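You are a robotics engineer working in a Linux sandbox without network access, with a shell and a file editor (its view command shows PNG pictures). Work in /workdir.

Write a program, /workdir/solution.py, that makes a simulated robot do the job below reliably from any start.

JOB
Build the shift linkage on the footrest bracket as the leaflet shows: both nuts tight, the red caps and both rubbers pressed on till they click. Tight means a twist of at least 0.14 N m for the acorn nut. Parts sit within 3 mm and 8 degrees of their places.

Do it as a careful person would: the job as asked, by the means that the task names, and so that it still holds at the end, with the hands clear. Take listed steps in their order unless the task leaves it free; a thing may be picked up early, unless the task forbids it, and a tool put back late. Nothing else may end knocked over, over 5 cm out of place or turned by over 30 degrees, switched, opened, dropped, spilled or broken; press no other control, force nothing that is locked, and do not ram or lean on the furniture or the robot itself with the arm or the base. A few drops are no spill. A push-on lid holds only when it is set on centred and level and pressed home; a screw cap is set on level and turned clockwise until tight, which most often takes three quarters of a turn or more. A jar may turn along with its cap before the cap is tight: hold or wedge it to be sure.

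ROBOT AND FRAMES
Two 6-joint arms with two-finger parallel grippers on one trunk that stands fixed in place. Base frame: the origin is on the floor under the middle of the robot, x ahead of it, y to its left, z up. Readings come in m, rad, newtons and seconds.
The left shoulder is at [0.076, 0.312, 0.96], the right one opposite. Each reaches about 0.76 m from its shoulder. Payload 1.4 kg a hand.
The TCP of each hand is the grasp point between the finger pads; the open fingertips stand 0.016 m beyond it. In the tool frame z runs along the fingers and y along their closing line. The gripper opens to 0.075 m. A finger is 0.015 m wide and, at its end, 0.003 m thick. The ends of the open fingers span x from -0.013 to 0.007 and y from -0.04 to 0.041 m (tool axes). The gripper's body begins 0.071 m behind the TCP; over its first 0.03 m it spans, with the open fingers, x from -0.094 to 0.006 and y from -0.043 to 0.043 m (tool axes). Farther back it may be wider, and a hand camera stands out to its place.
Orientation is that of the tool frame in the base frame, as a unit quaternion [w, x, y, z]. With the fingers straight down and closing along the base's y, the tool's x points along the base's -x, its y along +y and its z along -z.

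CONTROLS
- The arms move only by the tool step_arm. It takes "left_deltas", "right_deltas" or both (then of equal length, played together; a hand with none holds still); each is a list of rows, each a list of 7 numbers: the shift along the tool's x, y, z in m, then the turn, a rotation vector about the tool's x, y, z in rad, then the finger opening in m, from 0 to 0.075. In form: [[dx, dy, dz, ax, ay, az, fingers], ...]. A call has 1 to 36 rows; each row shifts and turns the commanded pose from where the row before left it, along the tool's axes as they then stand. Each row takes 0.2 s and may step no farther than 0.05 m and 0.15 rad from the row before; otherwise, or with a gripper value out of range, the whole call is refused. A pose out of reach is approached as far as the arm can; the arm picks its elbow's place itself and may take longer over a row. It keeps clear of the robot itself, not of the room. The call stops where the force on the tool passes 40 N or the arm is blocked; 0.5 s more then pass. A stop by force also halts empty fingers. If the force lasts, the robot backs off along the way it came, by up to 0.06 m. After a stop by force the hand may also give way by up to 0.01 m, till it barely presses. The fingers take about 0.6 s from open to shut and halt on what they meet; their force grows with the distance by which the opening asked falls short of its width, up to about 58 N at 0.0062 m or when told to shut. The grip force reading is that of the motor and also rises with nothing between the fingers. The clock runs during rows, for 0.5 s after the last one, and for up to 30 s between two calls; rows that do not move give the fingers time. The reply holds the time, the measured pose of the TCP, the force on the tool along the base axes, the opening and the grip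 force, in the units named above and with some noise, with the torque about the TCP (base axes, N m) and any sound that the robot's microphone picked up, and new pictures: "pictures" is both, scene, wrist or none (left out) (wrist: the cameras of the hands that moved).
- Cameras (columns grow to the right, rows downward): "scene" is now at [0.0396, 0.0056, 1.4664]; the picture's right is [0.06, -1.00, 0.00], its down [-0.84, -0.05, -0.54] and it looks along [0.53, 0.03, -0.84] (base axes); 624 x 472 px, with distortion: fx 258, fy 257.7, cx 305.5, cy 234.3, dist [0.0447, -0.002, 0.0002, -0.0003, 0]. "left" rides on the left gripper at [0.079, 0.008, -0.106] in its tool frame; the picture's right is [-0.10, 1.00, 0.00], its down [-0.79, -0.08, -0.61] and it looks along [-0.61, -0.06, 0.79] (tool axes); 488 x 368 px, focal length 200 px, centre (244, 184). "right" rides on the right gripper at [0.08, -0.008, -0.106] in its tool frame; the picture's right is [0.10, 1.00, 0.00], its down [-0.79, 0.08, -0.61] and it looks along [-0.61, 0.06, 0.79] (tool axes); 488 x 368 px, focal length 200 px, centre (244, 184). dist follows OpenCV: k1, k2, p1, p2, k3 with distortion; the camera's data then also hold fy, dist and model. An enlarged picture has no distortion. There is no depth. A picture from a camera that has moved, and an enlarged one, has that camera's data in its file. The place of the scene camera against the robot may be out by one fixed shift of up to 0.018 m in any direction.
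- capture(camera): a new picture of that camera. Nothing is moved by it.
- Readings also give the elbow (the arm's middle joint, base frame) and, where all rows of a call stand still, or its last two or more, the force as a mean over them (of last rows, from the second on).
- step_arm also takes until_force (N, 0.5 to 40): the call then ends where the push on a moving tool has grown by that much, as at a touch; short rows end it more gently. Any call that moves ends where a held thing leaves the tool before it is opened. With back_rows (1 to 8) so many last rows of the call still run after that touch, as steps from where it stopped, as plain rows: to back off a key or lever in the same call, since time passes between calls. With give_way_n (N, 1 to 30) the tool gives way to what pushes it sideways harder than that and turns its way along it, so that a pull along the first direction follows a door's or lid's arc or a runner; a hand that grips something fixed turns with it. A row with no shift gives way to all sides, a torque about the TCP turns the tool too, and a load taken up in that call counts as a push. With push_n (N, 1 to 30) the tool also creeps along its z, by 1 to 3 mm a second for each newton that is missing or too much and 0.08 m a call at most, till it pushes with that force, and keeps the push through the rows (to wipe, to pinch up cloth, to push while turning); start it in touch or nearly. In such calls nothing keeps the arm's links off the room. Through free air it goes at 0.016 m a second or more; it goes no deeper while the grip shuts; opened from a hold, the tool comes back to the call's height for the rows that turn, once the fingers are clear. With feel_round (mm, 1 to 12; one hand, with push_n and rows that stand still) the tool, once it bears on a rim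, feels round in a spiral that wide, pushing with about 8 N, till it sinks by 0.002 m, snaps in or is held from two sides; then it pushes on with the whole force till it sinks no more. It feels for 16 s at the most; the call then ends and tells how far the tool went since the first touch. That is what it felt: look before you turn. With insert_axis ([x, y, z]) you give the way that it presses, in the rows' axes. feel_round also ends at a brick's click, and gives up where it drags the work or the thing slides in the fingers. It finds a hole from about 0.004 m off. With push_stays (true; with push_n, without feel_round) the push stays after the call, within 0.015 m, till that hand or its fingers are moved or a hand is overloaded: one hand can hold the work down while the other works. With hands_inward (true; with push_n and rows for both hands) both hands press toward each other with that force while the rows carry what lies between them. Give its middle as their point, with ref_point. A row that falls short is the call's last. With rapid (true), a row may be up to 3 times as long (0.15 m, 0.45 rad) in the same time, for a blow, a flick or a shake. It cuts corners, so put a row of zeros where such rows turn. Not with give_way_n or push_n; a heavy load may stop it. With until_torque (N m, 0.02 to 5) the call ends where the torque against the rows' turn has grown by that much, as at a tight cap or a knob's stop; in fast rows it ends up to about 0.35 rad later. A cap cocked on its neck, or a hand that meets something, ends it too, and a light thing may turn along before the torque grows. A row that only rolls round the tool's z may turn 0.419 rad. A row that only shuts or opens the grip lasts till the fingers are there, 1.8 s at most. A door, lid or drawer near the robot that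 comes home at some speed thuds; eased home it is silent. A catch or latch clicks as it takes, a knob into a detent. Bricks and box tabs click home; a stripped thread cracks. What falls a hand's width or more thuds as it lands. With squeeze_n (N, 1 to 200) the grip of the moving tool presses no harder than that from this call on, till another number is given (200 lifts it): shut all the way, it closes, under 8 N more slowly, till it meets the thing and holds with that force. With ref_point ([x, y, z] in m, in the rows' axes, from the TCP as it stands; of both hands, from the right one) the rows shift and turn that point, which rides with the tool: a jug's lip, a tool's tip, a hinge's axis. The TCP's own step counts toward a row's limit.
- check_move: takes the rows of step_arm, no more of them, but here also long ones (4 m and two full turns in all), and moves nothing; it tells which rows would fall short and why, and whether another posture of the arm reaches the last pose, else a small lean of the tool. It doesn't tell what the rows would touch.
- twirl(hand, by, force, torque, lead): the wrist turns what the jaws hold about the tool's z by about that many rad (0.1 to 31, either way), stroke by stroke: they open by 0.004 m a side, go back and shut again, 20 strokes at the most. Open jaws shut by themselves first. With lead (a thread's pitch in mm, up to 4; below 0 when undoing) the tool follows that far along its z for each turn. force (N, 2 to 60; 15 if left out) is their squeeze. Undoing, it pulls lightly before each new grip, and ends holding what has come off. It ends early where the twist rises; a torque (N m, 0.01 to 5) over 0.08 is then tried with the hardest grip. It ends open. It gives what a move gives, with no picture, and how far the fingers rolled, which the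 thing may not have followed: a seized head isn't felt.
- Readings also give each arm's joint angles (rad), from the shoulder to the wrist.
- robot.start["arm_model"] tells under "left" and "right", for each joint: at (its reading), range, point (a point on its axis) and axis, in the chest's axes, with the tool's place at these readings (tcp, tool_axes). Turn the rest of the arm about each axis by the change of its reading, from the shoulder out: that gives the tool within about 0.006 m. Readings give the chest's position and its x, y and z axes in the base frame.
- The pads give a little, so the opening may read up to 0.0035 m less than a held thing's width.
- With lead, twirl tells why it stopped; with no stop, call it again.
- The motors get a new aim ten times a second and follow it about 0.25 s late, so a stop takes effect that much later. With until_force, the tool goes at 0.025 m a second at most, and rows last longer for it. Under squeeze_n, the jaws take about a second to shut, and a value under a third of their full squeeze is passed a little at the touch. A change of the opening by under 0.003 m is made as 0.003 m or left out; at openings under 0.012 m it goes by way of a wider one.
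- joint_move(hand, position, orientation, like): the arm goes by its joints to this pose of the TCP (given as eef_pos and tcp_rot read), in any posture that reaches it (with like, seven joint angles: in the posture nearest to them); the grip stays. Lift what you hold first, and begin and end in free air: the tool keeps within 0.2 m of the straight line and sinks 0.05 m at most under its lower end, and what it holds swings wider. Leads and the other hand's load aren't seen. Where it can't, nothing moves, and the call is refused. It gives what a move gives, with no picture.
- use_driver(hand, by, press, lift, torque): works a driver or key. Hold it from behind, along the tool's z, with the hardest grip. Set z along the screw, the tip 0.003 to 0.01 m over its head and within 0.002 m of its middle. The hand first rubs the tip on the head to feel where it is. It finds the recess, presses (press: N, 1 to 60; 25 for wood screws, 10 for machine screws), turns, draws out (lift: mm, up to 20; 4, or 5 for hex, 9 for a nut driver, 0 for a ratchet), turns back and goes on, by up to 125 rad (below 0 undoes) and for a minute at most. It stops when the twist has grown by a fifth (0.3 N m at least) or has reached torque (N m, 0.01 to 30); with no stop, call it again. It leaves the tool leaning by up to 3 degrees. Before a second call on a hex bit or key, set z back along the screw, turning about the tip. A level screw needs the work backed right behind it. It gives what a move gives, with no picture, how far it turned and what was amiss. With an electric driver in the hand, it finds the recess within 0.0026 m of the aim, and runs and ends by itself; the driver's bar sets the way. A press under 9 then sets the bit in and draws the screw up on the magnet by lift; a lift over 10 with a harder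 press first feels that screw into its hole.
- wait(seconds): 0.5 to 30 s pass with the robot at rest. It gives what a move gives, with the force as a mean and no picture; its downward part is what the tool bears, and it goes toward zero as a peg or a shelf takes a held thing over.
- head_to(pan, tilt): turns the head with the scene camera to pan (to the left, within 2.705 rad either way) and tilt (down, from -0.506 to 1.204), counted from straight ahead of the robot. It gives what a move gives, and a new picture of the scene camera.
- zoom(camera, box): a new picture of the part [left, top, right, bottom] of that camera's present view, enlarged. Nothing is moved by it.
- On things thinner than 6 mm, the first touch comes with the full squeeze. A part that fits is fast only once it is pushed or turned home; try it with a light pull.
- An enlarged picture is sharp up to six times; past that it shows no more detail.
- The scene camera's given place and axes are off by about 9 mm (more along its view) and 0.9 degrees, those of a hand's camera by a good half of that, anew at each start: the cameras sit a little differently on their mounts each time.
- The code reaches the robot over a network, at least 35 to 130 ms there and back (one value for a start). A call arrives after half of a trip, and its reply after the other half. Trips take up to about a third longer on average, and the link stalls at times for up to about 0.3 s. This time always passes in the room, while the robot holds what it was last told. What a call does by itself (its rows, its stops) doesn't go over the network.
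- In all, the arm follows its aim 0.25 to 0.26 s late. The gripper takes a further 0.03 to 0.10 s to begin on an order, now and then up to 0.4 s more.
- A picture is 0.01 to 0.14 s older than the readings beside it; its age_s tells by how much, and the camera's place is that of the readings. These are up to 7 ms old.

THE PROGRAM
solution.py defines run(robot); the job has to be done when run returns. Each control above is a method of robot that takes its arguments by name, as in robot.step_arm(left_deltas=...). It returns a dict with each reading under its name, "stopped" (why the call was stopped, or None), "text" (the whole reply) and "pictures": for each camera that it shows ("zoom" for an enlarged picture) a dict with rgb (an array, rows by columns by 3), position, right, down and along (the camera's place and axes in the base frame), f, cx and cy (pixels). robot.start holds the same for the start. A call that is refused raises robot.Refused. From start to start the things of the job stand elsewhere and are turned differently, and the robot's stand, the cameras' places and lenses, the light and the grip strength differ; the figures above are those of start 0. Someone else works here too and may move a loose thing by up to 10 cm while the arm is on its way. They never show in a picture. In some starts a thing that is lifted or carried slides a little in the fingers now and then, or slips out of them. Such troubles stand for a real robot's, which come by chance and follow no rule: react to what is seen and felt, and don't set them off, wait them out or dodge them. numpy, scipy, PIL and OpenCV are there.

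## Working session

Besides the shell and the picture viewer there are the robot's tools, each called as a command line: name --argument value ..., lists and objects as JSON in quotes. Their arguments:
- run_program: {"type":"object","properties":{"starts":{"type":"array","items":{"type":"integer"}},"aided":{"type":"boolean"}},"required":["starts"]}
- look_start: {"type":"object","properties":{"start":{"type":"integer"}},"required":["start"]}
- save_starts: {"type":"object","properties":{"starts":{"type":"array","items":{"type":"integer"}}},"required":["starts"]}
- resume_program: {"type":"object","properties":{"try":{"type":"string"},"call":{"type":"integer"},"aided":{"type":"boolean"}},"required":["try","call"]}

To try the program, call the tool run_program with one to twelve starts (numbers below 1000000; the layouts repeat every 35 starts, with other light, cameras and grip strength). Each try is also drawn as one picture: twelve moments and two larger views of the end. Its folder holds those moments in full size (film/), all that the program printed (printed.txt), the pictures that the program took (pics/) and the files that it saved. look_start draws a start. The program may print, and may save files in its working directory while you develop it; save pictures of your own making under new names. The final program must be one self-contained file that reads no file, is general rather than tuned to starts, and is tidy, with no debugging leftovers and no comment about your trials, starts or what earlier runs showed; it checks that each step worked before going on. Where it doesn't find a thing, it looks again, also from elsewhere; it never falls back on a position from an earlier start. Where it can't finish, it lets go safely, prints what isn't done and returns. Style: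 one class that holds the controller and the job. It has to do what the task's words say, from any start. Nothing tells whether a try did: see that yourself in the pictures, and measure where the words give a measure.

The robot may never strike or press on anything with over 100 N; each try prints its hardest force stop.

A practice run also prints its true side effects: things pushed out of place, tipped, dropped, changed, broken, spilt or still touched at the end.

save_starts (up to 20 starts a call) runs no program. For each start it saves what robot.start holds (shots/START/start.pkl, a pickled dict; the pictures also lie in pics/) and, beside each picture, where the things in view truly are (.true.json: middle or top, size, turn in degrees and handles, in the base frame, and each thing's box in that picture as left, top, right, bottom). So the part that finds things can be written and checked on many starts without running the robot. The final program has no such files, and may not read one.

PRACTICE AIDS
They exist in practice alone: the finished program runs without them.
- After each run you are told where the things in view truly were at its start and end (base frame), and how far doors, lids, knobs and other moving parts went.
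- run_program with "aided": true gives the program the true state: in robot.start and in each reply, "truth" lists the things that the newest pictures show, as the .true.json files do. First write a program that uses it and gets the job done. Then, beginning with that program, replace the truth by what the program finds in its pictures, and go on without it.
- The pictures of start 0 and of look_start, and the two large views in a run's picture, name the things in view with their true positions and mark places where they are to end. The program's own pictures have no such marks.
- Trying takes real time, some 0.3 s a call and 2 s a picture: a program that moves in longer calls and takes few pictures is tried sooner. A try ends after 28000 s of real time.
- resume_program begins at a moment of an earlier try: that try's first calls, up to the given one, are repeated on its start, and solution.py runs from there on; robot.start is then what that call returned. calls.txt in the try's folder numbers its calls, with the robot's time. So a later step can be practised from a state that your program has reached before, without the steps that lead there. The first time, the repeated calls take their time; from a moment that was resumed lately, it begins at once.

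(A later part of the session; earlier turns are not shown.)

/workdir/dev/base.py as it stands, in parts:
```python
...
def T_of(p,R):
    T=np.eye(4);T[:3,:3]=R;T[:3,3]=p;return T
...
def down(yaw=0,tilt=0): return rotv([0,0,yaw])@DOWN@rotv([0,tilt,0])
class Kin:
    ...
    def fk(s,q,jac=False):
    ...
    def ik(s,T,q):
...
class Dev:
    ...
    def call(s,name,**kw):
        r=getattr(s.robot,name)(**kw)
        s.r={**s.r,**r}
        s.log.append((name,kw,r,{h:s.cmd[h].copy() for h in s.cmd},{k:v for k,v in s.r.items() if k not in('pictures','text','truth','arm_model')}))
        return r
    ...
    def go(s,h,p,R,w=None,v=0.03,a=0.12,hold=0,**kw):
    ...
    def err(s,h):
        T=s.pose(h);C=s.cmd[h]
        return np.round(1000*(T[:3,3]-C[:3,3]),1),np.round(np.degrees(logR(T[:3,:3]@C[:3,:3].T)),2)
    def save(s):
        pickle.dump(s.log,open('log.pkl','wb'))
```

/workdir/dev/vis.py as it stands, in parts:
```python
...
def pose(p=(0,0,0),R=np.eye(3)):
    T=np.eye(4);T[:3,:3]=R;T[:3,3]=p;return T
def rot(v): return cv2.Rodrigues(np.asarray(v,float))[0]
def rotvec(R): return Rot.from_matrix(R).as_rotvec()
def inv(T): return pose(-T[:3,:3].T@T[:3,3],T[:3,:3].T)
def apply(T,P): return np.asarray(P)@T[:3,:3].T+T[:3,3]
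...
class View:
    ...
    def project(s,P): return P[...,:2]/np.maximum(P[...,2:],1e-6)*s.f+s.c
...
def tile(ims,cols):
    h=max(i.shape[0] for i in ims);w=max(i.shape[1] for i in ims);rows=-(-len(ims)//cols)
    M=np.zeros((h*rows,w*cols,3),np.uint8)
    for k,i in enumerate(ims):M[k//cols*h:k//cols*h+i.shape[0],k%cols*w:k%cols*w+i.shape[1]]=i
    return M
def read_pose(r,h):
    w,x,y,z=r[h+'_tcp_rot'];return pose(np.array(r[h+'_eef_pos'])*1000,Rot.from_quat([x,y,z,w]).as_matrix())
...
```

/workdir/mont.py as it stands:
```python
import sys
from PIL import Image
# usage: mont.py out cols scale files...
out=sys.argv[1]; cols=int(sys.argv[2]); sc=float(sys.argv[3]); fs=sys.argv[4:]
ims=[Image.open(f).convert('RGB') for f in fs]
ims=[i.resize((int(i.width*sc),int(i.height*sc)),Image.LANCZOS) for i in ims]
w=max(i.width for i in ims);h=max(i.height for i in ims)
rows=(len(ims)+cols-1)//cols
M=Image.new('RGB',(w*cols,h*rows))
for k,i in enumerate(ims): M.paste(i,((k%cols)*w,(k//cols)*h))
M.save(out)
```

View /workdir/tmp/a.png

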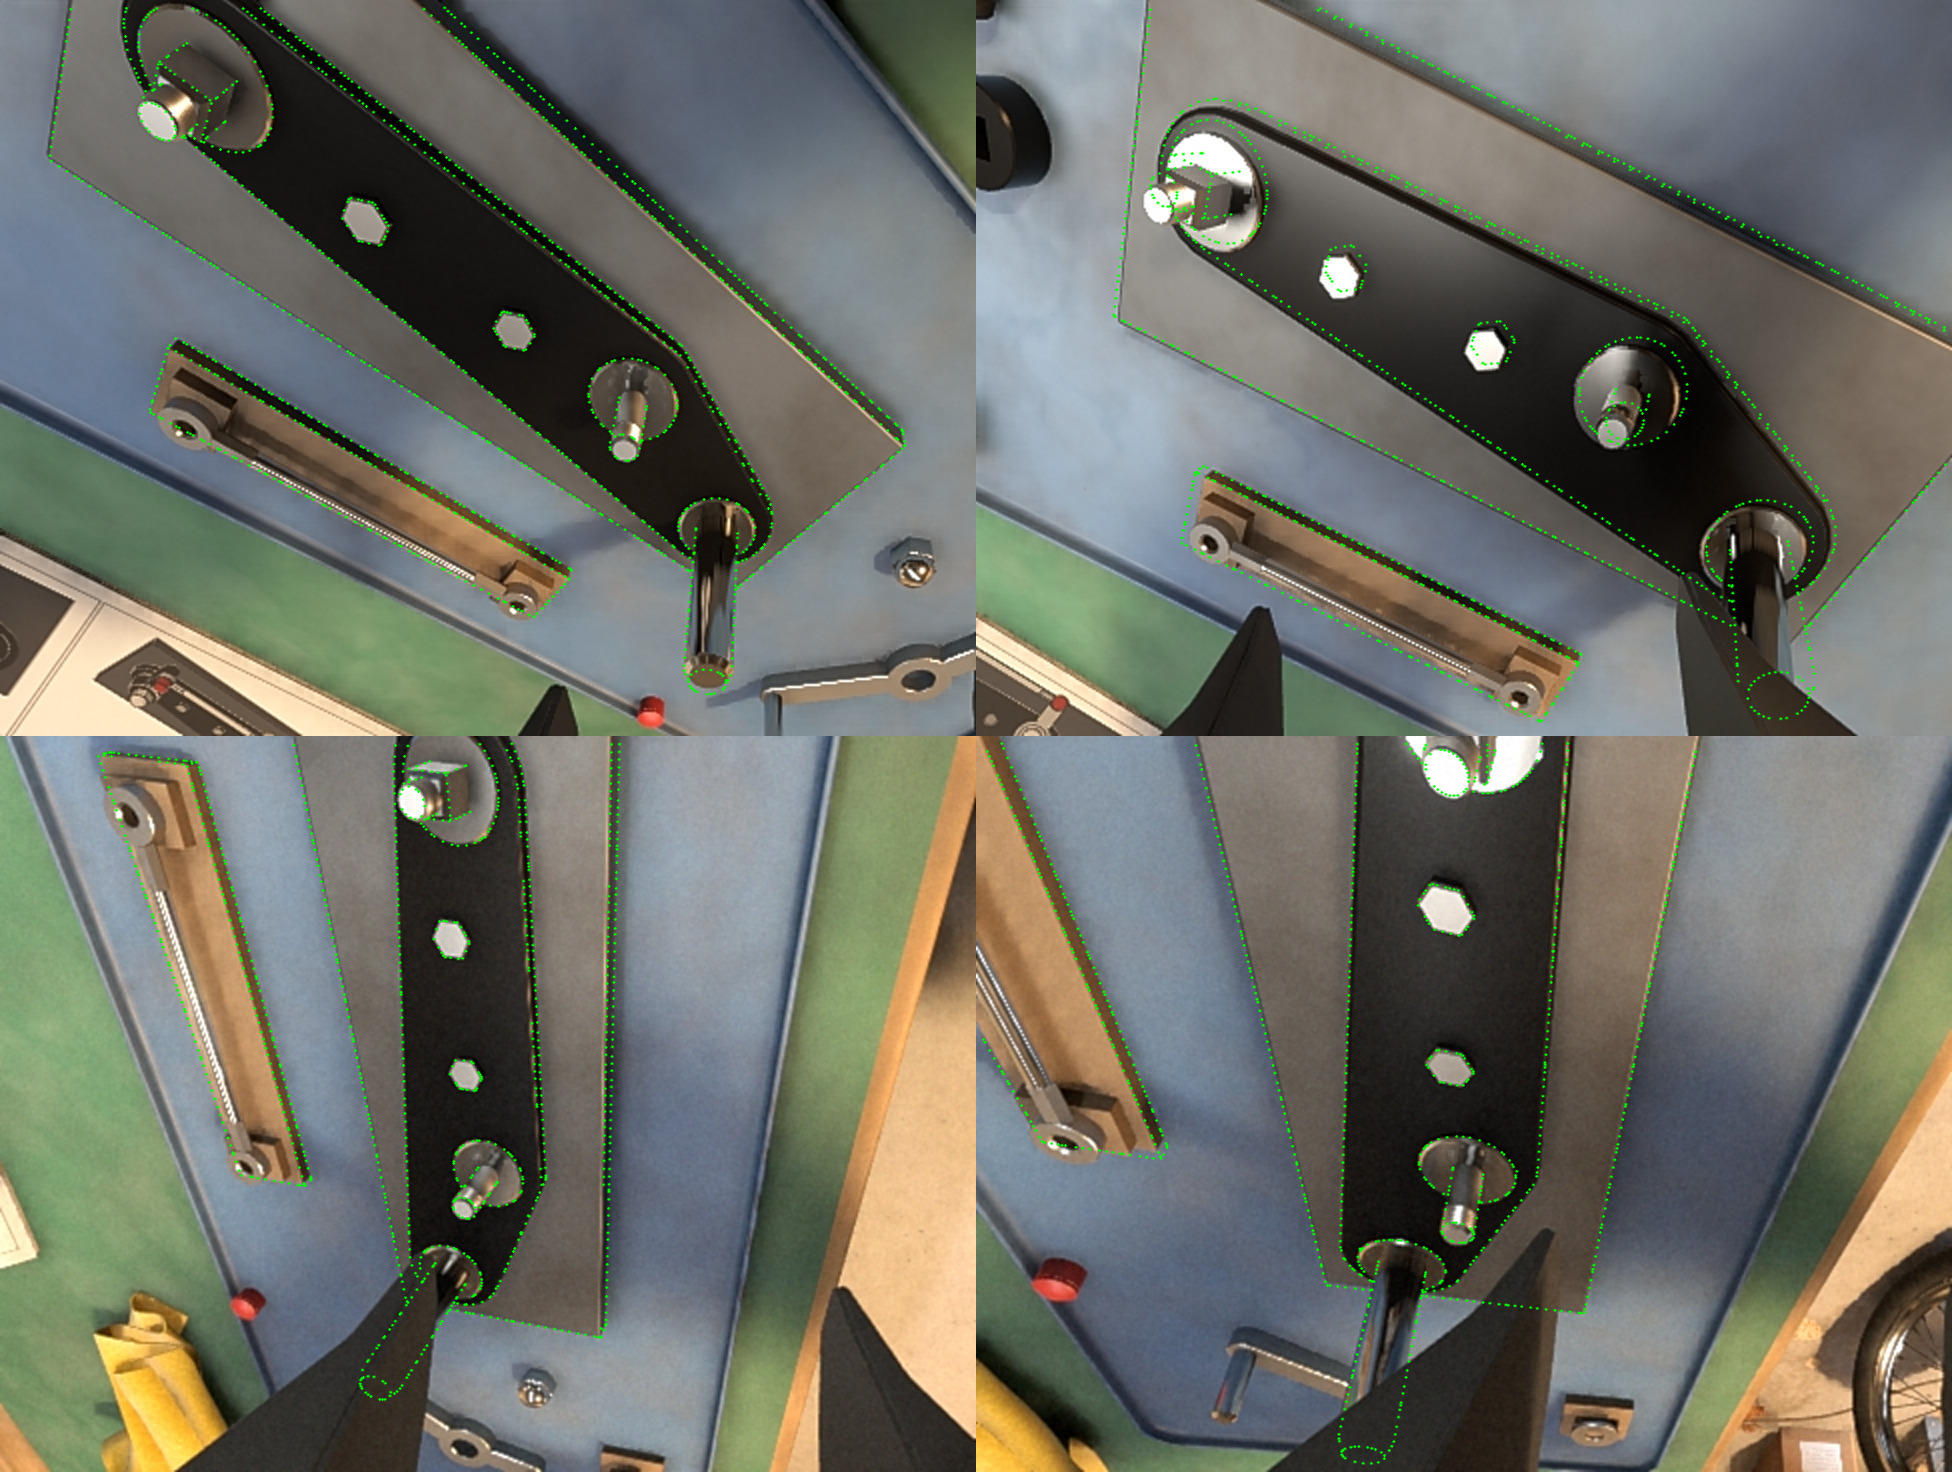

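```bash
cd /workdir/dev; cat > m3.py <<'E'
from m1 import *
np.set_printoptions(suppress=True,precision=2,linewidth=200)
p,obs=pickle.load(open('../tmp/obs2.pkl','rb'))
S=pose([515,80,744])
for o in obs:
    if o['sc']<.6:continue
    h=o['h'];Tt=read_pose(o['r'],h);X=inv(Tt)@o['Tr']
    T=o['T'].copy();T[:3,3]/=1.006
    C=S@pose([-.45,0,-1.2])@inv(T);True_=C@inv(X)
    print(h,X[:3,3],'dp',True_[:3,3]-Tt[:3,3],'dR base',np.degrees(rotvec(True_[:3,:3]@Tt[:3,:3].T)),'tool',np.degrees(rotvec(Tt[:3,:3].T@True_[:3,:3])),Tt[:3,:3].T@(True_[:3,3]-Tt[:3,3]),np.array(o['r'][h+'_joint angles'])[[0,1,3,4,5,6]])
E
python3 m3.py
```

```text
left [  78.87    8.63 -107.25] dp [ 3.28 -6.98 -3.41] dR base [-0.22 -1.94  2.78] tool [ 1.28 -0.75 -3.05] [ 4.51 -6.7   2.44] [0.15 0.74 1.07 1.31 1.73 1.14]
left [  79.79    8.47 -107.45] dp [-8.72 -3.39 -5.09] dR base [-0.76 -2.52  3.34] tool [-1.19 -2.42 -3.29] [ 7.68 -6.84  2.79] [ 0.33  0.5   1.42  0.95  1.61 -0.09]
left [  79.      8.47 -107.37] dp [-4.67 -8.24 -3.34] dR base [-0.65 -2.45  2.99] tool [ 0.88 -2.5  -2.89] [ 8.21 -5.24  2.43] [0.25 0.3  1.61 0.94 1.58 0.65]
left [  79.04    8.76 -107.35] dp [-0.85 -8.9  -3.76] dR base [-1.02 -2.95  2.94] tool [ 1.95 -1.39 -3.55] [ 7.5  -5.85  1.89] [0.43 0.56 1.18 1.32 1.81 1.19]
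left [  79.29    8.75 -107.24] dp [-6.21 -9.26 -6.35] dR base [ 0.23 -2.98  2.89] tool [ 0.25 -2.87 -3.  ] [ 7.13 -8.63  6.27] [0.41 0.74 1.03 1.43 1.59 0.54]
left [  80.15    7.7  -107.41] dp [-11.12   2.67  -4.98] dR base [-0.96 -1.85  2.93] tool [-1.83 -1.68 -2.6 ] [ 7.31 -9.19  4.22] [ 0.72  1.    0.54  1.47  1.46 -0.47]
left [  79.24    8.03 -107.32] dp [ -7.26 -10.15  -3.24] dR base [-0.43 -1.89  3.16] tool [ 0.59 -2.53 -2.64] [10.11 -6.82  4.2 ] [0.49 0.58 1.35 0.94 1.45 0.77]
left [  80.32    8.35 -106.95] dp [-8.02 -3.9  -4.99] dR base [ 0.28 -2.71  2.95] tool [-1.5  -2.   -3.15] [ 4.73 -7.75  4.7 ] [ 0.24  0.63  1.12  1.41  1.64 -0.29]
left [  80.05    8.05 -107.6 ] dp [-8.41 -3.26 -4.92] dR base [-0.18 -2.47  3.31] tool [-1.38 -2.24 -3.19] [ 6.63 -6.76  3.99] [ 0.34  0.68  1.19  1.14  1.57 -0.13]
left [  79.06    8.67 -107.31] dp [-2.9  -7.58 -5.14] dR base [ 0.5  -2.45  2.95] tool [ 0.64 -2.57 -2.81] [ 6.39 -4.89  5.25] [0.12 0.43 1.47 1.18 1.54 0.62]
left [  79.95    7.66 -107.66] dp [-11.05  -3.71  -4.94] dR base [-0.53 -1.44  3.19] tool [-1.09 -2.25 -2.51] [ 8.44 -7.87  5.19] [0.65 0.73 0.97 1.17 1.33 0.1 ]
left [  79.78    8.81 -107.03] dp [ -7.84 -11.1   -7.4 ] dR base [-0.88 -3.46  2.95] tool [ 0.41 -2.72 -3.73] [  9.36 -11.86   3.37] [0.59 0.77 1.03 1.32 1.85 0.63]
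left [  79.96    8.79 -107.14] dp [-9.52 -7.51 -6.4 ] dR base [-1.18 -2.91  3.32] tool [-0.57 -2.62 -3.7 ] [  7.32 -11.05   3.49] [0.68 0.77 1.05 1.19 1.77 0.31]
left [  79.95    8.63 -106.98] dp [-10.1   -4.31  -4.78] dR base [-1.61 -2.67  3.06] tool [-1.31 -2.3  -3.48] [ 6.67 -9.95  0.29] [ 0.45  0.52  1.47  0.78  1.75 -0.19]
left [  80.12    8.35 -107.6 ] dp [-9.22 -4.11 -5.71] dR base [-0.14 -2.34  3.35] tool [-1.28 -2.26 -3.16] [ 6.86 -7.68  5.35] [ 0.47  0.81  0.83  1.4   1.53 -0.01]
left [  79.52    7.64 -107.64] dp [-4.12  6.74 -1.27] dR base [-1.38  0.44  2.97] tool [-0.92 -0.7  -3.09] [ 5.2 -5.8 -1.8] [ 0.74  0.93  0.62  1.23  1.4  -1.08]
left [  79.27    8.84 -107.01] dp [ -0.31 -10.09  -6.28] dR base [ 0.42 -3.05  2.88] tool [ 1.6  -2.18 -3.23] [ 7.29 -7.91  5.07] [0.28 0.7  1.12 1.4  1.67 1.03]
left [  79.54    8.66 -107.44] dp [-8.79 -6.28 -5.3 ] dR base [-0.29 -2.27  3.36] tool [-0.6  -2.61 -3.06] [ 7.8  -7.53  5.21] [0.52 0.72 1.03 1.25 1.51 0.3 ]
left [  79.73    7.62 -107.48] dp [-9.9  -0.62 -5.35] dR base [ 0.05 -1.25  3.12] tool [-1.75 -1.55 -2.41] [ 7.73 -6.32  5.24] [ 0.52  0.77  0.92  1.25  1.23 -0.28]
left [  79.08    8.29 -107.32] dp [ 1.41 -6.53 -0.5 ] dR base [-0.15 -0.05  2.77] tool [ 0.5  -0.72 -2.63] [ 4.17 -4.59  2.55] [0.07 0.75 1.06 1.15 1.29 1.02]
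right [  78.48   -9.07 -106.98] dp [-6.81  0.91  0.36] dR base [0.5  0.26 2.42] tool [-0.87 -0.66 -2.23] [ 4.28  4.96 -2.09] [0.76 0.73 1.05 1.22 1.79 0.01]
right [  78.31   -7.39 -106.62] dp [-5.46  7.84  0.15] dR base [ 0.37 -0.45  2.45] tool [-1.23 -0.63 -2.11] [ 8.27  3.38 -3.38] [0.62 0.89 0.82 1.5  1.92 1.2 ]
right [  78.76   -9.57 -106.73] dp [-6.53 -2.09 -0.71] dR base [ 0.58 -0.02  2.73] tool [-0.84 -1.04 -2.45] [ 4.53  5.01 -1.37] [ 0.71  0.55  1.24  1.05  1.65 -0.45]
right [  79.61   -9.81 -106.86] dp [-4.39 -1.84 -0.23] dR base [0.34 0.76 2.55] tool [-1.09 -0.8  -2.32] [ 2.11  4.17 -0.94] [ 0.85  0.77  0.82  1.32  1.66 -0.66]
right [  77.9    -7.64 -106.96] dp [-6.61  4.86  1.6 ] dR base [ 0.57 -0.29  2.66] tool [-1.02 -0.65 -2.45] [ 6.23  4.42 -3.38] [0.66 0.77 0.93 1.39 1.79 0.67]
right [  77.96   -7.55 -106.56] dp [-6.21 -0.09  3.79] dR base [ 0.47 -1.31  2.46] tool [-1.12 -0.65 -2.51] [ 5.37 -0.41 -4.9 ] [0.43 0.75 1.04 1.09 1.49 0.64]
right [  78.35   -8.72 -106.89] dp [-5.17 -2.01  1.26] dR base [ 0.81 -0.86  2.4 ] tool [-0.83 -0.85 -2.39] [ 5.08  1.   -2.34] [0.66 0.69 1.05 1.15 1.48 0.16]
right [  79.12   -9.67 -106.8 ] dp [-5.34 -2.79 -1.33] dR base [ 1.13 -0.35  3.04] tool [-0.9  -1.45 -2.78] [ 4.39  4.31 -0.39] [ 0.6   0.81  0.97  1.07  1.45 -0.65]
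right [  78.23   -8.43 -107.25] dp [-5.14  0.65  2.1 ] dR base [ 1.08 -0.94  2.58] tool [-1.04 -0.87 -2.62] [ 4.63  2.15 -2.26] [0.59 0.72 1.07 1.22 1.49 0.35]
right [  79.32   -9.68 -106.94] dp [-5.37 -0.25 -1.69] dR base [1.07 0.46 2.67] tool [-1.15 -1.35 -2.32] [2.43 5.08 0.33] [ 0.63  0.71  0.92  1.29  1.69 -0.56]
right [  77.71   -7.82 -106.56] dp [-6.89  3.3   0.8 ] dR base [ 0.24 -0.3   2.48] tool [-1.01 -0.57 -2.23] [ 6.7   1.9  -3.24] [0.65 0.73 1.03 1.26 1.88 0.79]
right [  77.92   -7.61 -106.78] dp [-5.84 -1.58 -0.62] dR base [-0.13 -1.64  2.36] tool [-0.71 -1.   -2.6 ] [ 5.37 -2.59 -1.2 ] [0.7  0.89 0.78 1.14 1.58 0.9 ]
right [  77.9    -7.41 -107.07] dp [-4.78  4.64  2.46] dR base [ 0.6  -0.73  2.49] tool [-1.13 -0.49 -2.36] [ 6.06  1.84 -3.22] [0.55 0.75 1.02 1.36 1.69 1.02]
right [  78.66   -9.39 -107.  ] dp [-6.65 -2.04 -1.74] dR base [-0.05 -0.24  2.7 ] tool [-0.67 -0.53 -2.58] [ 5.72  4.23 -0.84] [ 0.85  0.86  0.75  1.18  1.7  -0.11]
right [  79.83   -9.52 -107.44] dp [ 0.4  -3.24  2.6 ] dR base [0.97 0.87 2.3 ] tool [-1.42 -0.87 -2.06] [ 2.27  0.43 -3.48] [ 0.63  1.05  0.53  1.5   1.23 -1.09]
right [  77.82   -7.68 -106.71] dp [-7.98  2.68  0.72] dR base [ 0.35 -0.63  2.9 ] tool [-1.27 -0.75 -2.6 ] [ 7.47  2.14 -3.33] [0.62 0.52 1.45 0.95 1.8  0.64]
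right [  77.74   -6.9  -106.6 ] dp [-8.22  6.24  2.12] dR base [-0.2  -0.66  2.66] tool [-1.03 -0.52 -2.5 ] [ 9.15  0.6  -5.19] [0.58 0.52 1.31 1.15 1.84 1.17]
right [  78.14   -8.01 -106.78] dp [-4.23  1.08  3.  ] dR base [ 1.27 -1.18  2.39] tool [-1.24 -0.91 -2.52] [ 4.07  1.81 -2.87] [0.48 0.8  0.84 1.42 1.45 0.41]
right [  79.     -9.92 -106.88] dp [-5.51 -3.24 -2.78] dR base [ 0.94 -0.07  3.06] tool [-1.18 -1.52 -2.56] [5.48 4.31 0.16] [ 0.55  0.76  0.93  1.06  1.54 -0.65]
right [  77.8    -7.69 -107.06] dp [-4.49 -0.13  3.05] dR base [ 1.05 -1.43  2.36] tool [-1.24 -0.77 -2.57] [ 4.37  0.24 -3.21] [0.42 0.95 0.75 1.3  1.38 0.51]
right [  78.19   -8.81 -106.67] dp [-7.96 -0.61 -0.75] dR base [ 0.46 -0.45  2.8 ] tool [-0.98 -1.05 -2.49] [ 6.91  3.53 -2.01] [0.7  0.62 1.3  0.94 1.77 0.12]
right [  77.98   -7.13 -106.82] dp [-7.86  7.03  2.21] dR base [-0.21 -0.47  2.62] tool [-0.92 -0.46 -2.46] [ 9.32  0.98 -5.33] [0.58 0.57 1.11 1.32 1.86 1.21]
```

```bash
cd /workdir/dev; cat > m4.py <<'E'
from m1 import *
from base import Kin
from scipy.optimize import least_squares
np.set_printoptions(suppress=True,precision=2,linewidth=200)
p,obs=pickle.load(open('../tmp/obs2.pkl','rb'))
log=pickle.load(open('../runs/004_start0/log.pkl','rb'));st=log[0][2]
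S=pose([515,80,744])
for h in('left','right'):
    K=Kin(st['arm_model'][h],np.array(st['chest position']))
    O=[o for o in obs if o['h']==h and o['sc']>.6]
    A=[];b=[];D=[]
    for o in O:
        Tt=read_pose(o['r'],h);X=inv(Tt)@o['Tr'];A.append(np.c_[np.eye(3),Tt[:3,:3].T]);b.append(X[:3,3])
        q=np.array(o['r'][h+'_joint angles'])[[0,1,3,4,5,6]];F,J=K.fk(q,True)
        T=o['T'].copy();T[:3,3]/=1.006
        C=S@pose([-.45,0,-1.2])@inv(T)
        D.append((Tt,J,C,q,F,X))
    x,res=np.linalg.lstsq(np.vstack(A),np.concatenate(b))[:2];print(h,'X',x,np.sqrt(res/len(O)/3))
    print('rot X',np.std([np.degrees(rotvec(D[0][5][:3,:3].T@d[5][:3,:3])) for d in D],0))
    print('fk-read',np.std([d[4][:3,3]*1000-d[0][:3,3] for d in D],0),np.mean([d[4][:3,3]*1000-d[0][:3,3] for d in D],0))
    X0=pose(x[:3],D[0][5][:3,:3])
    def res(x,mode):
        r=[]
        for Tt,J,C,q,F,X in D:
            dq=x[:6]+(mode>0)*x[12:18]*J[2]*2
            F2=K.fk(q+dq);d=F2[:3,3]-F[:3,3]
            P=pose(Tt[:3,3]+d*1000+(mode>1)*x[18:21],F2[:3,:3]@F[:3,:3].T@Tt[:3,:3])@X0@pose(x[6:9],rot(x[9:12]))
            c=[0,0,200]
            r.append(np.r_[apply(P,c)-apply(C,c),np.degrees(rotvec(P[:3,:3]@C[:3,:3].T))*3])
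        return np.r_[np.ravel(r),x[:6]/.1,x[6:9]/10,x[9:12]/.02,x[12:18]/.1,x[18:21]/20]
    for mode in range(3):
        s=least_squares(res,np.zeros(21),args=(mode,),x_scale='jac')
        r=s.fun[:6*len(D)].reshape(-1,6)
        print(mode,'rms',r.std(0)/[1,1,1,3,3,3],'dq',np.degrees(s.x[:6]),'mount',s.x[6:9],np.degrees(s.x[9:12]),'sag',np.degrees(s.x[12:18]),s.x[18:])
E
python3 m4.py
```

```text
left X [  79.4     7.79 -105.97   -0.4     0.83    1.29] [0.16]
rot X [0.05 0.05 0.03]
fk-read [0.26 0.34 0.31] [0.08 0.05 0.09]
0 rms [1.51 1.58 1.52 0.45 0.41 0.2 ] dq [ 0.38 -1.77  3.35 -3.11  0.99  3.33] mount [-5.24 -6.98 -4.29] [-0.65  0.05 -0.02] sag [0. 0. 0. 0. 0. 0.] [0. 0. 0.]
1 rms [1.32 1.47 1.09 0.4  0.37 0.18] dq [ 0.33 -4.23  6.51 -2.9   0.74  3.29] mount [-5.48 -9.16 -1.44] [-0.31  0.25  0.16] sag [-0.   -2.25  6.33 -7.56 -4.37 -3.45] [0. 0. 0.]
2 rms [0.7  0.97 0.95 0.28 0.45 0.16] dq [ 0.47 -1.24  1.36 -1.4   0.81  3.42] mount [-4.47 -4.34 -6.12] [-0.15  0.28  0.17] sag [ 0.   -0.58  2.75 -3.49 -1.25 -1.87] [-5.55  2.86 -9.92]
right X [  79.7    -7.89 -106.39    1.68   -0.13    0.81] [0.16]
rot X [0.05 0.05 0.04]
fk-read [0.22 0.28 0.32] [0.18 0.1  0.08]
0 rms [0.73 0.93 1.31 0.26 0.18 0.16] dq [ 0.03  0.37  1.28 -1.52 -0.34 -2.32] mount [  1.46   2.18 -10.37] [-1.11  0.62  0.31] sag [0. 0. 0. 0. 0. 0.] [0. 0. 0.]
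1 rms [0.72 0.92 1.13 0.25 0.21 0.15] dq [ 0.01 -0.38  0.36 -1.45 -0.4  -2.35] mount [ 1.65  1.62 -9.58] [-1.03  0.57  0.27] sag [-0.   -0.68 -1.78  1.04 -0.68 -1.58] [0. 0. 0.]
2 rms [0.52 0.81 1.1  0.24 0.2  0.15] dq [-0.35 -2.25  0.82 -0.08 -0.39 -2.7 ] mount [  1.5    3.9  -11.18] [-1.06  0.62  0.31] sag [ 0.   -1.62 -0.24  0.79  0.02 -1.81] [  1.26   4.68 -12.1 ]
```

```bash
cd /workdir; cat > dev/e3.py <<'E'
def box(c,z): 
    w,h=244/z,184/z
    x=np.clip(c[0],w,488-w);y=np.clip(c[1],h,368-h)
    return [float(x-w),float(y-h),float(x+w),float(y+h)]
def proj(p,X):
    v=np.array(X)-p['position'];z=v@p['along'];return p['cx']+p['f']*(v@p['right'])/z,p['cy']+p['f']*(v@p['down'])/z
def run(robot):
    d=Dev(robot)
    home={h:d.cmd[h].copy() for h in d.cmd}
    d.go('left',[0.33,0.08,0.92],down(0),hold=2)
    r=d.go('right',[0.33,-0.10,1.06],down(np.pi/2,-0.9),hold=2,pictures='wrist');print(d.err('right'),d.q('right'))
    for yaw,w in((0,0.075),(0,0.02),(-np.pi/4,0.02),(-np.pi/2,0.02),(-np.pi/2,0.075),(np.pi/4,0.02),(np.pi/2-0.3,0.02)):
        d.go('left',[0.33,0.08,0.92],down(yaw),w=w,hold=4,pictures='wrist');print(d.err('left'),d.q('left'))
        r=d.call('capture',camera='right');p=r['pictures']['right']
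        d.call('zoom',camera='right',box=box(proj(p,[0.33,0.08,0.98]),2))
        d.call('zoom',camera='right',box=box(proj(p,[0.33,0.08,0.92]),5))
    d.go('right',[0.38,-0.12,0.95],down(0.3),hold=2)
    d.go('left',[0.38,0.33,0.95],down(0),hold=2)
    for h in('left','right'):
        for w in(0.075,0.05,0.03,0.015,0.0):
            d.go(h,d.cmd[h][:3,3],d.cmd[h][:3,:3],w=w,hold=4,pictures='wrist')
            d.call('zoom',camera=h,box=box((244,220),2.5))
        d.w[h]=0.075
    parts={'left':[(0.426,0.427,0.748),(0.562,0.321,0.76),(0.44,0.335,0.759),(0.5,0.27,0.753),(0.635,0.07,0.764)],'right':[(0.533,-0.126,0.76),(0.502,-0.274,0.747),(0.476,-0.116,0.754),(0.657,-0.168,0.76)]}
    for h,sg in(('left',1),('right',-1)):
        for X in parts[h]:
            X=np.array(X);az=np.arctan2(X[1]-sg*0.3,X[0]-0.06);n=0
            for dy,tl in((-1.5,0),(-0.7,0.1),(0,0.3),(0.7,0.1),(1.5,0),(0,-0.3),(-0.4,-0.3),(0.4,-0.3),(-0.8,-0.3),(0.8,-0.3)):
                R=down(az+dy,tl);p=X+R@np.array([-0.075,0,-0.075])*[1,1,1]
                p=X-R@np.array([-0.015,0,0.09])
                p[2]=max(p[2],0.875 if abs(X[1]-.1)<.2 else 0.83)
                q,e=d.kin[h].ik(T_of(p,R),d.q(h))
                if e>1e-4 or q[2]<0.2 or n>=5:continue
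                n+=1
                r=d.go(h,p,R,v=0.04,a=0.14,hold=2,pictures='wrist')
                pic=r['pictures'][h]
                z=2 if X[0]>.55 else 3.5
                d.call('zoom',camera=h,box=box(proj(pic,X),z));d.log[-1][4]['X']=X
            print(h,X,n)
            d.go(h,[0.4,sg*.3,0.93],down(0))
        d.go(h,home[h][:3,3],home[h][:3,:3])
    d.save()
E
cat dev/base.py dev/e3.py > solution.py
```

```text
(no output)
```

run_program --starts '[0]'

```text
start 0: the program ran to its end; ended at 158 s after 133 calls; force stops 0; side effects: none; picture: runs/005_start0/film.png
truly, at the start (base frame, m): pivot bushing middle [0.426, 0.427, 0.748], turned 52.0 degrees; shift lever middle [0.562, 0.321, 0.768], turned -105.0 degrees; thrust washer middle [0.44, 0.335, 0.759], turned -90.0 degrees; shift arm middle [0.533, -0.126, 0.76], turned 9.0 degrees; shift rod middle [0.635, 0.07, 0.764], turned -90.0 degrees; acorn nut middle [0.5, 0.27, 0.753], turned -90.0 degrees; acorn nut middle [0.492, -0.315, 0.749], turned 164.0 degrees; rod retaining cap middle [0.678, 0.247, 0.751], turned 144.0 degrees; rod retaining cap middle [0.502, -0.274, 0.747], turned 4.0 degrees; small toe rubber middle [0.476, -0.116, 0.754], turned -101.0 degrees; large foot peg rubber middle [0.657, -0.168, 0.76], turned -170.0 degrees; lock spring middle [0.487, -0.46, 0.756], turned -90.0 degrees; washer rest middle [0.44, 0.335, 0.751], turned -90.0 degrees; adjuster nut middle [0.486, -0.38, 0.752], turned -90.0 degrees; release parts board middle [0.523, -0.45, 0.75], turned -90.0 degrees; outer release ramp middle [0.543, -0.505, 0.752], turned -90.0 degrees
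truly, at the end (base frame, m): pivot bushing middle [0.426, 0.427, 0.748], turned 52.0 degrees; shift lever middle [0.562, 0.321, 0.768], turned -105.0 degrees; thrust washer middle [0.44, 0.335, 0.759], turned -90.0 degrees; shift arm middle [0.533, -0.126, 0.76], turned 9.0 degrees; shift rod middle [0.635, 0.07, 0.764], turned -90.0 degrees; acorn nut middle [0.5, 0.27, 0.753], turned -90.0 degrees; acorn nut middle [0.492, -0.315, 0.749], turned 164.0 degrees; rod retaining cap middle [0.678, 0.247, 0.751], turned 144.0 degrees; rod retaining cap middle [0.502, -0.274, 0.747], turned 4.0 degrees; small toe rubber middle [0.476, -0.116, 0.754], turned -101.0 degrees; large foot peg rubber middle [0.657, -0.168, 0.76], turned -170.0 degrees; washer rest middle [0.44, 0.335, 0.751], turned -90.0 degrees; lock spring middle [0.487, -0.46, 0.756], turned -90.0 degrees; tappet middle [0.635, 0.576, 0.768], turned -90.0 degrees; adjuster nut middle [0.486, -0.38, 0.752], turned -90.0 degrees; tappet middle [0.635, 0.622, 0.768], turned -90.0 degrees
(array([-1.7, -1.5, -0.2]), array([-0.28,  0.39, -0.44])) [ 0.346 -0.045  1.686  1.101  0.749 -1.038]
(array([-1.1, -0.6,  1.3]), array([-0.23, -0.11, -0.23])) [0.613 0.44  1.52  1.178 1.567 0.609]
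(array([-0.9, -0.5,  0.9]), array([-0.11, -0.11, -0.11])) [0.613 0.442 1.517 1.18  1.569 0.611]
(array([-0.4,  1.3,  0.9]), array([-0.13, -0.32,  0.48])) [ 0.693  0.471  1.475  1.19   1.571 -0.084]
(array([ 0.2,  0.3, -1.1]), array([0.32, 0.  , 0.49])) [ 0.773  0.429  1.545  1.171  1.574 -0.789]
(array([-0.3,  0.3, -1.2]), array([0.16, 0.  , 0.08])) [ 0.775  0.426  1.55   1.169  1.573 -0.794]
(array([-0.7, -0.7, -0.8]), array([-0.04,  0.11, -0.33])) [0.564 0.342 1.665 1.138 1.571 1.34 ]
(array([-0.1,  0. ,  0. ]), array([ 0.07, -0.09, -0.38])) [0.562 0.262 1.768 1.112 1.573 1.826]
left [0.426 0.427 0.748] 5
left [0.562 0.321 0.76 ] 5
left [0.44  0.335 0.759] 5
left [0.5   0.27  0.753] 5
left [0.635 0.07  0.764] 0
right [ 0.533 -0.126  0.76 ] 5
right [ 0.502 -0.274  0.747] 5
right [ 0.476 -0.116  0.754] 5
right [ 0.657 -0.168  0.76 ] 0
```

```bash
cd /workdir; d=$(ls -d runs/*|tail -1); ls $d/pics | grep png | tr '\n' ' '; python3 mont.py tmp/a.png 4 1 $(ls $d/pics/*.png | grep -v 000_ | sed -n '2,29p' | grep -v left | head -20)
```

```text
000_left.png 000_right.png 000_scene.png 002_right.png 004_left.png 005_right.png 006_zoom.png 007_zoom.png 008_left.png 009_right.png 010_zoom.png 011_zoom.png 012_left.png 014_right.png 015_zoom.png 016_zoom.png 017_left.png 018_right.png 019_zoom.png 020_zoom.png 021_left.png 023_right.png 024_zoom.png 025_zoom.png 026_left.png 028_right.png 029_zoom.png 030_zoom.png 031_left.png 032_right.png 033_zoom.png 034_zoom.png 038_left.png 040_zoom.png 041_left.png 042_zoom.png 043_left.png 044_zoom.png 045_left.png 047_zoom.png 048_left.png 049_zoom.png 050_right.png 051_zoom.png 052_right.png 054_zoom.png 055_right.png 056_zoom.png 057_right.png 058_zoom.png 059_right.png 061_zoom.png 062_left.png 063_zoom.png 064_left.png 066_zoom.png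 067_left.png 068_zoom.png 069_left.png 071_zoom.png 072_left.png 073_zoom.png 076_left.png 077_zoom.png 078_left.png 079_zoom.png 080_left.png 082_zoom.png 083_left.png 084_zoom.png 085_left.png 086_zoom.png 089_left.png 090_zoom.png 091_left.png 092_zoom.png 093_left.png 095_zoom.png 096_left.png 097_zoom.png 098_left.png 100_zoom.png 102_left.png 103_zoom.png 104_left.png 106_zoom.png 107_left.png 108_zoom.png 109_left.png 110_zoom.png 111_left.png 113_zoom.png 117_right.png 119_zoom.png 120_right.png 121_zoom.png 122_right.png 123_zoom.png 124_right.png 126_zoom.png 127_right.png 128_zoom.png 130_right.png 132_zoom.png 133_right.png 134_zoom.png 135_right.png 136_zoom.png 137_right.png 139_zoom.png 140_right.png 141_zoom.png 143_right.png 145_zoom.png 146_right.png 147_zoom.png 148_right.png 149_zoom.png 150_right.png 152_zoom.png 153_right.png 154_zoom.png 
```

View /workdir/tmp/a.png

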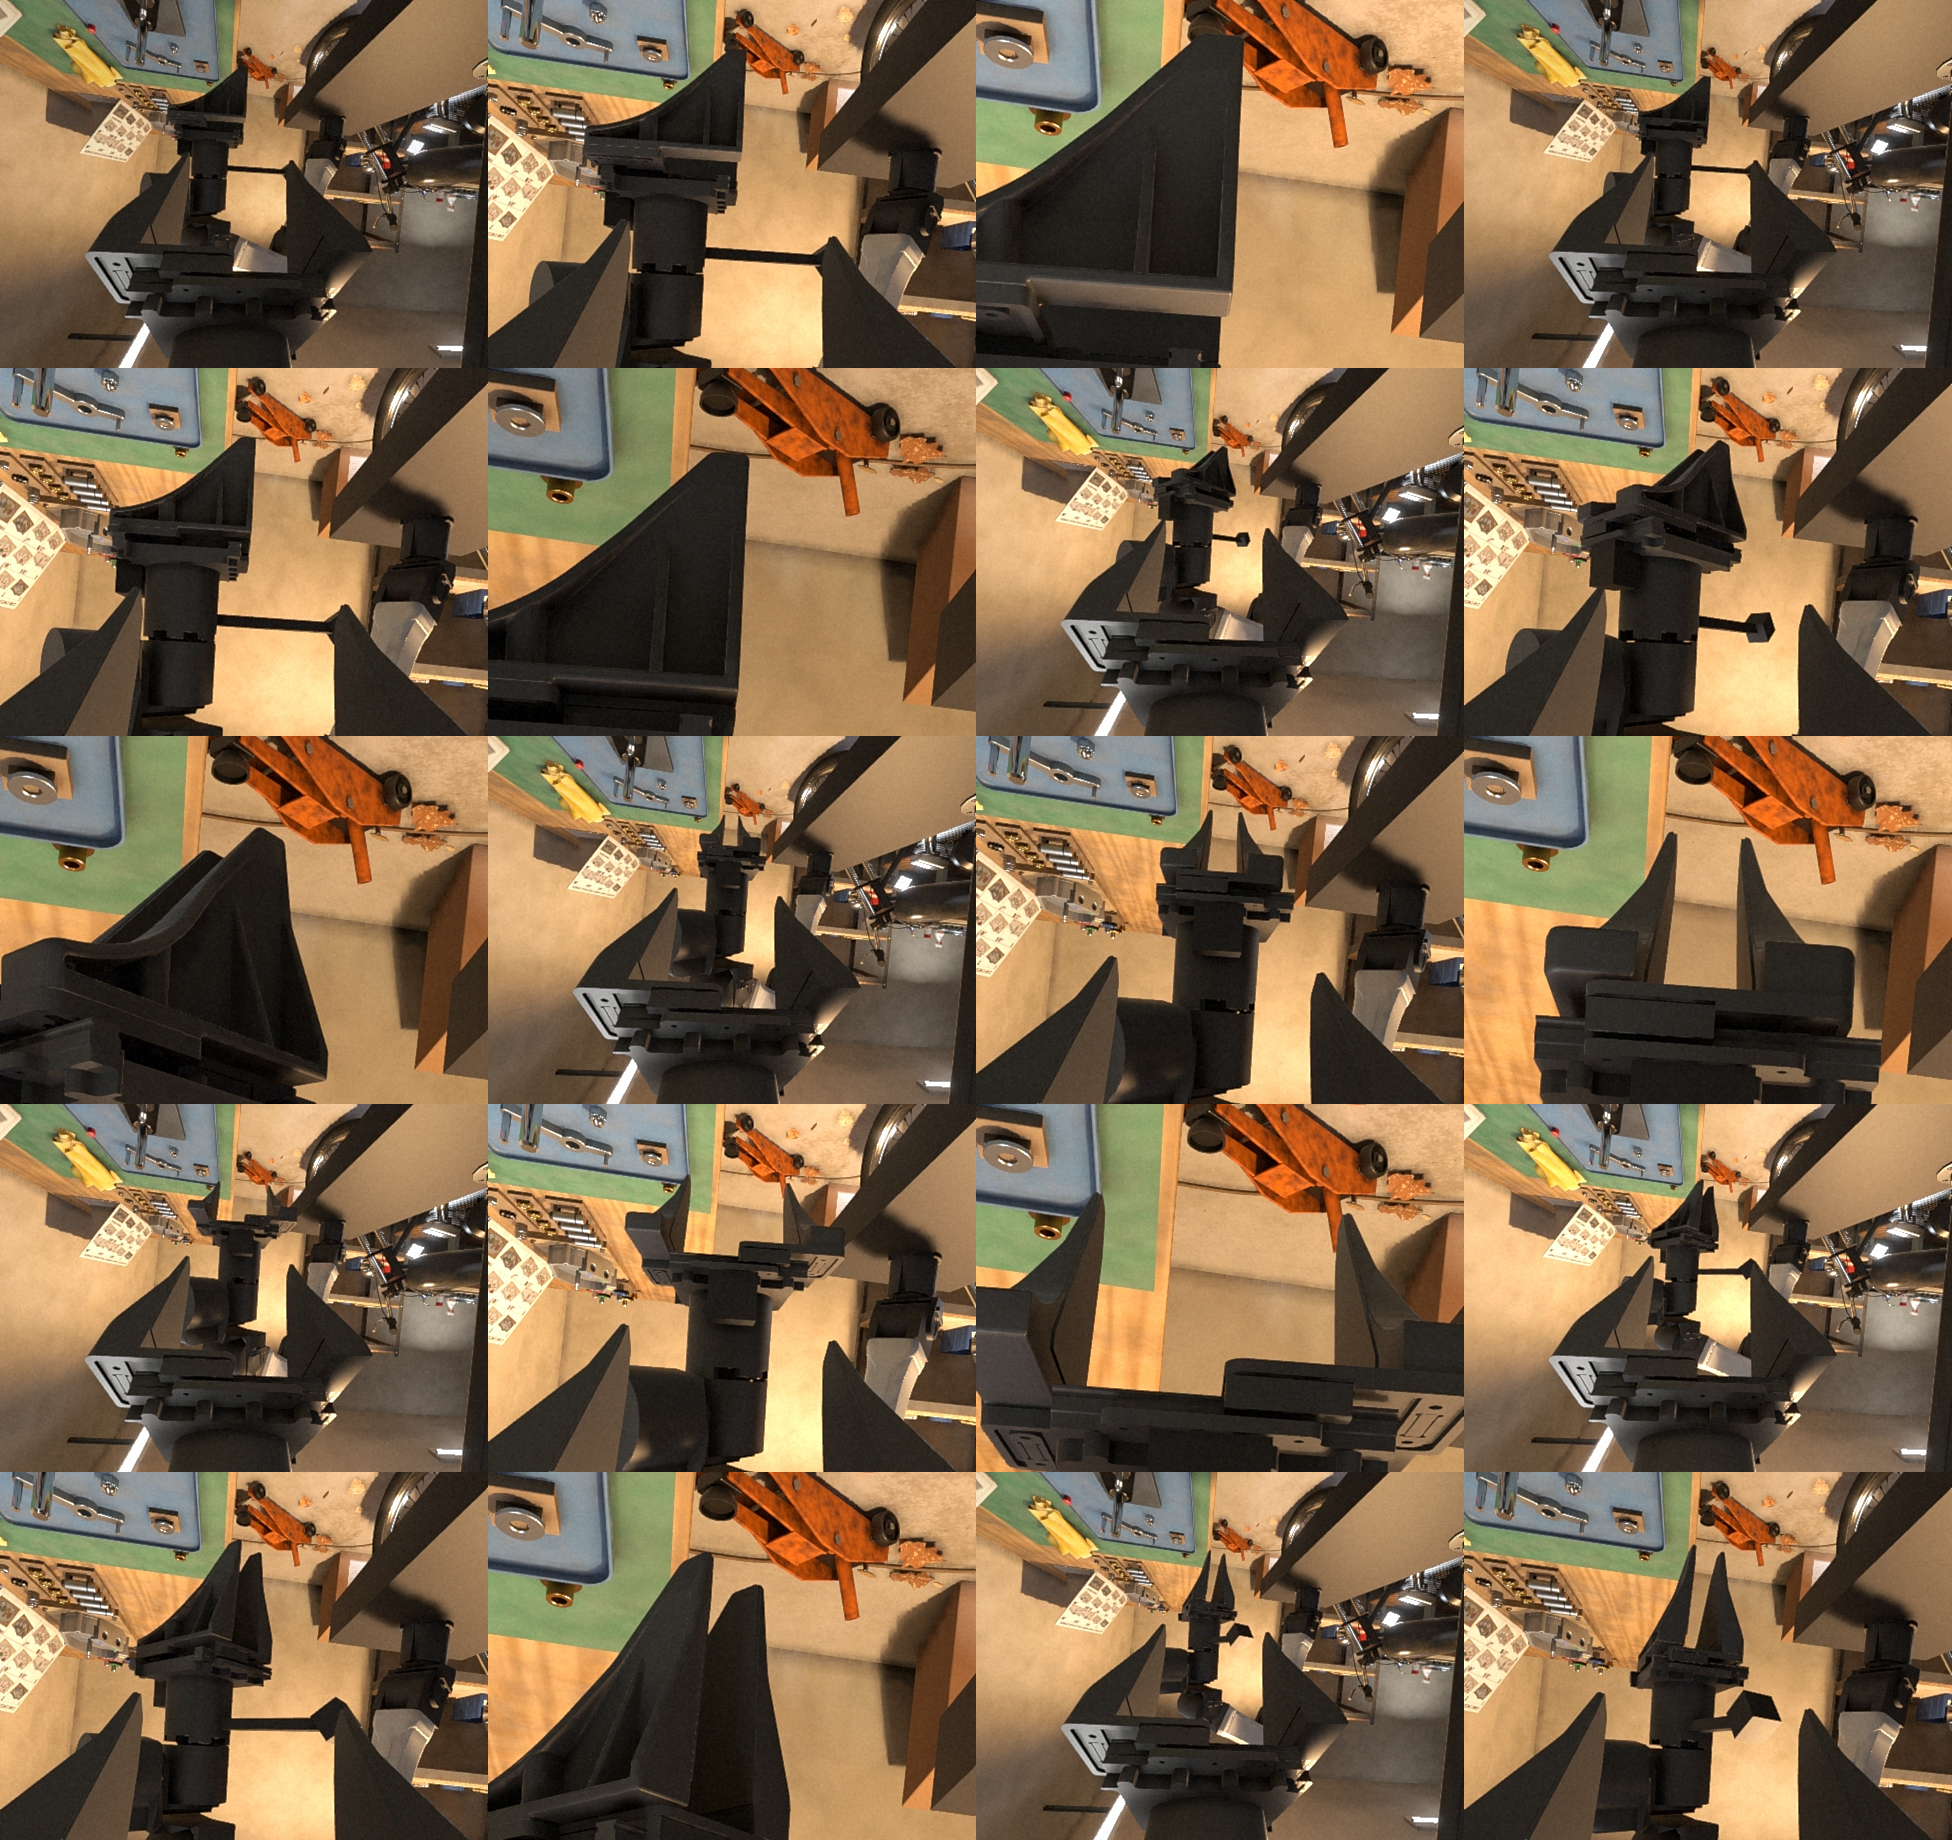

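```bash
cd /workdir/dev; cat > m5.py <<'E'
from vis import *
log=pickle.load(open('../runs/005_start0/log.pkl','rb'))
Z=[e for e in log if e[0]=='zoom']
def rectify(v,T,ax,off,rng=((-130,110),(-190,40)),s=4):
    a=np.arange(*rng[0],1/s);z=np.arange(*rng[1],1/s);A,Zz=np.meshgrid(a,z)
    P=np.stack([A,np.full_like(A,off),Zz] if ax==0 else [np.full_like(A,off),A,Zz],-1)
    u=v.project(apply(inv(v.T)@T,P)).astype(np.float32)
    im=cv2.remap(v.rgb,u[...,0],u[...,1],cv2.INTER_CUBIC);im=(255*(im/255)**.55).astype(np.uint8)
    for x in range(rng[0][0],rng[0][1],10):cv2.line(im,((x-rng[0][0])*s,0),((x-rng[0][0])*s,im.shape[0]),(255,0,0) if x==0 else (0,120,255) if x%50==0 else (90,200,200),1)
    for x in range(rng[1][0],rng[1][1],10):cv2.line(im,(0,(x-rng[1][0])*s),(im.shape[1],(x-rng[1][0])*s),(255,0,0) if x==0 else (0,120,255) if x%50==0 else (90,200,200),1)
    return im
ims=[]
for i,ax,off in((2,0,-10),(6,1,0)):
    e=Z[i];v=View(e[2]['pictures']['zoom']);T=read_pose(e[4],'left');ims.append(rectify(v,T,ax,off))
save('../tmp/a.png',tile(ims,2))
E
python3 m5.py; cd ..; d=runs/005_start0/pics; python3 mont.py tmp/b.png 5 0.8 $(ls $d/*zoom.png | sed -n '25,60p')
```

```text
(no output)
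```

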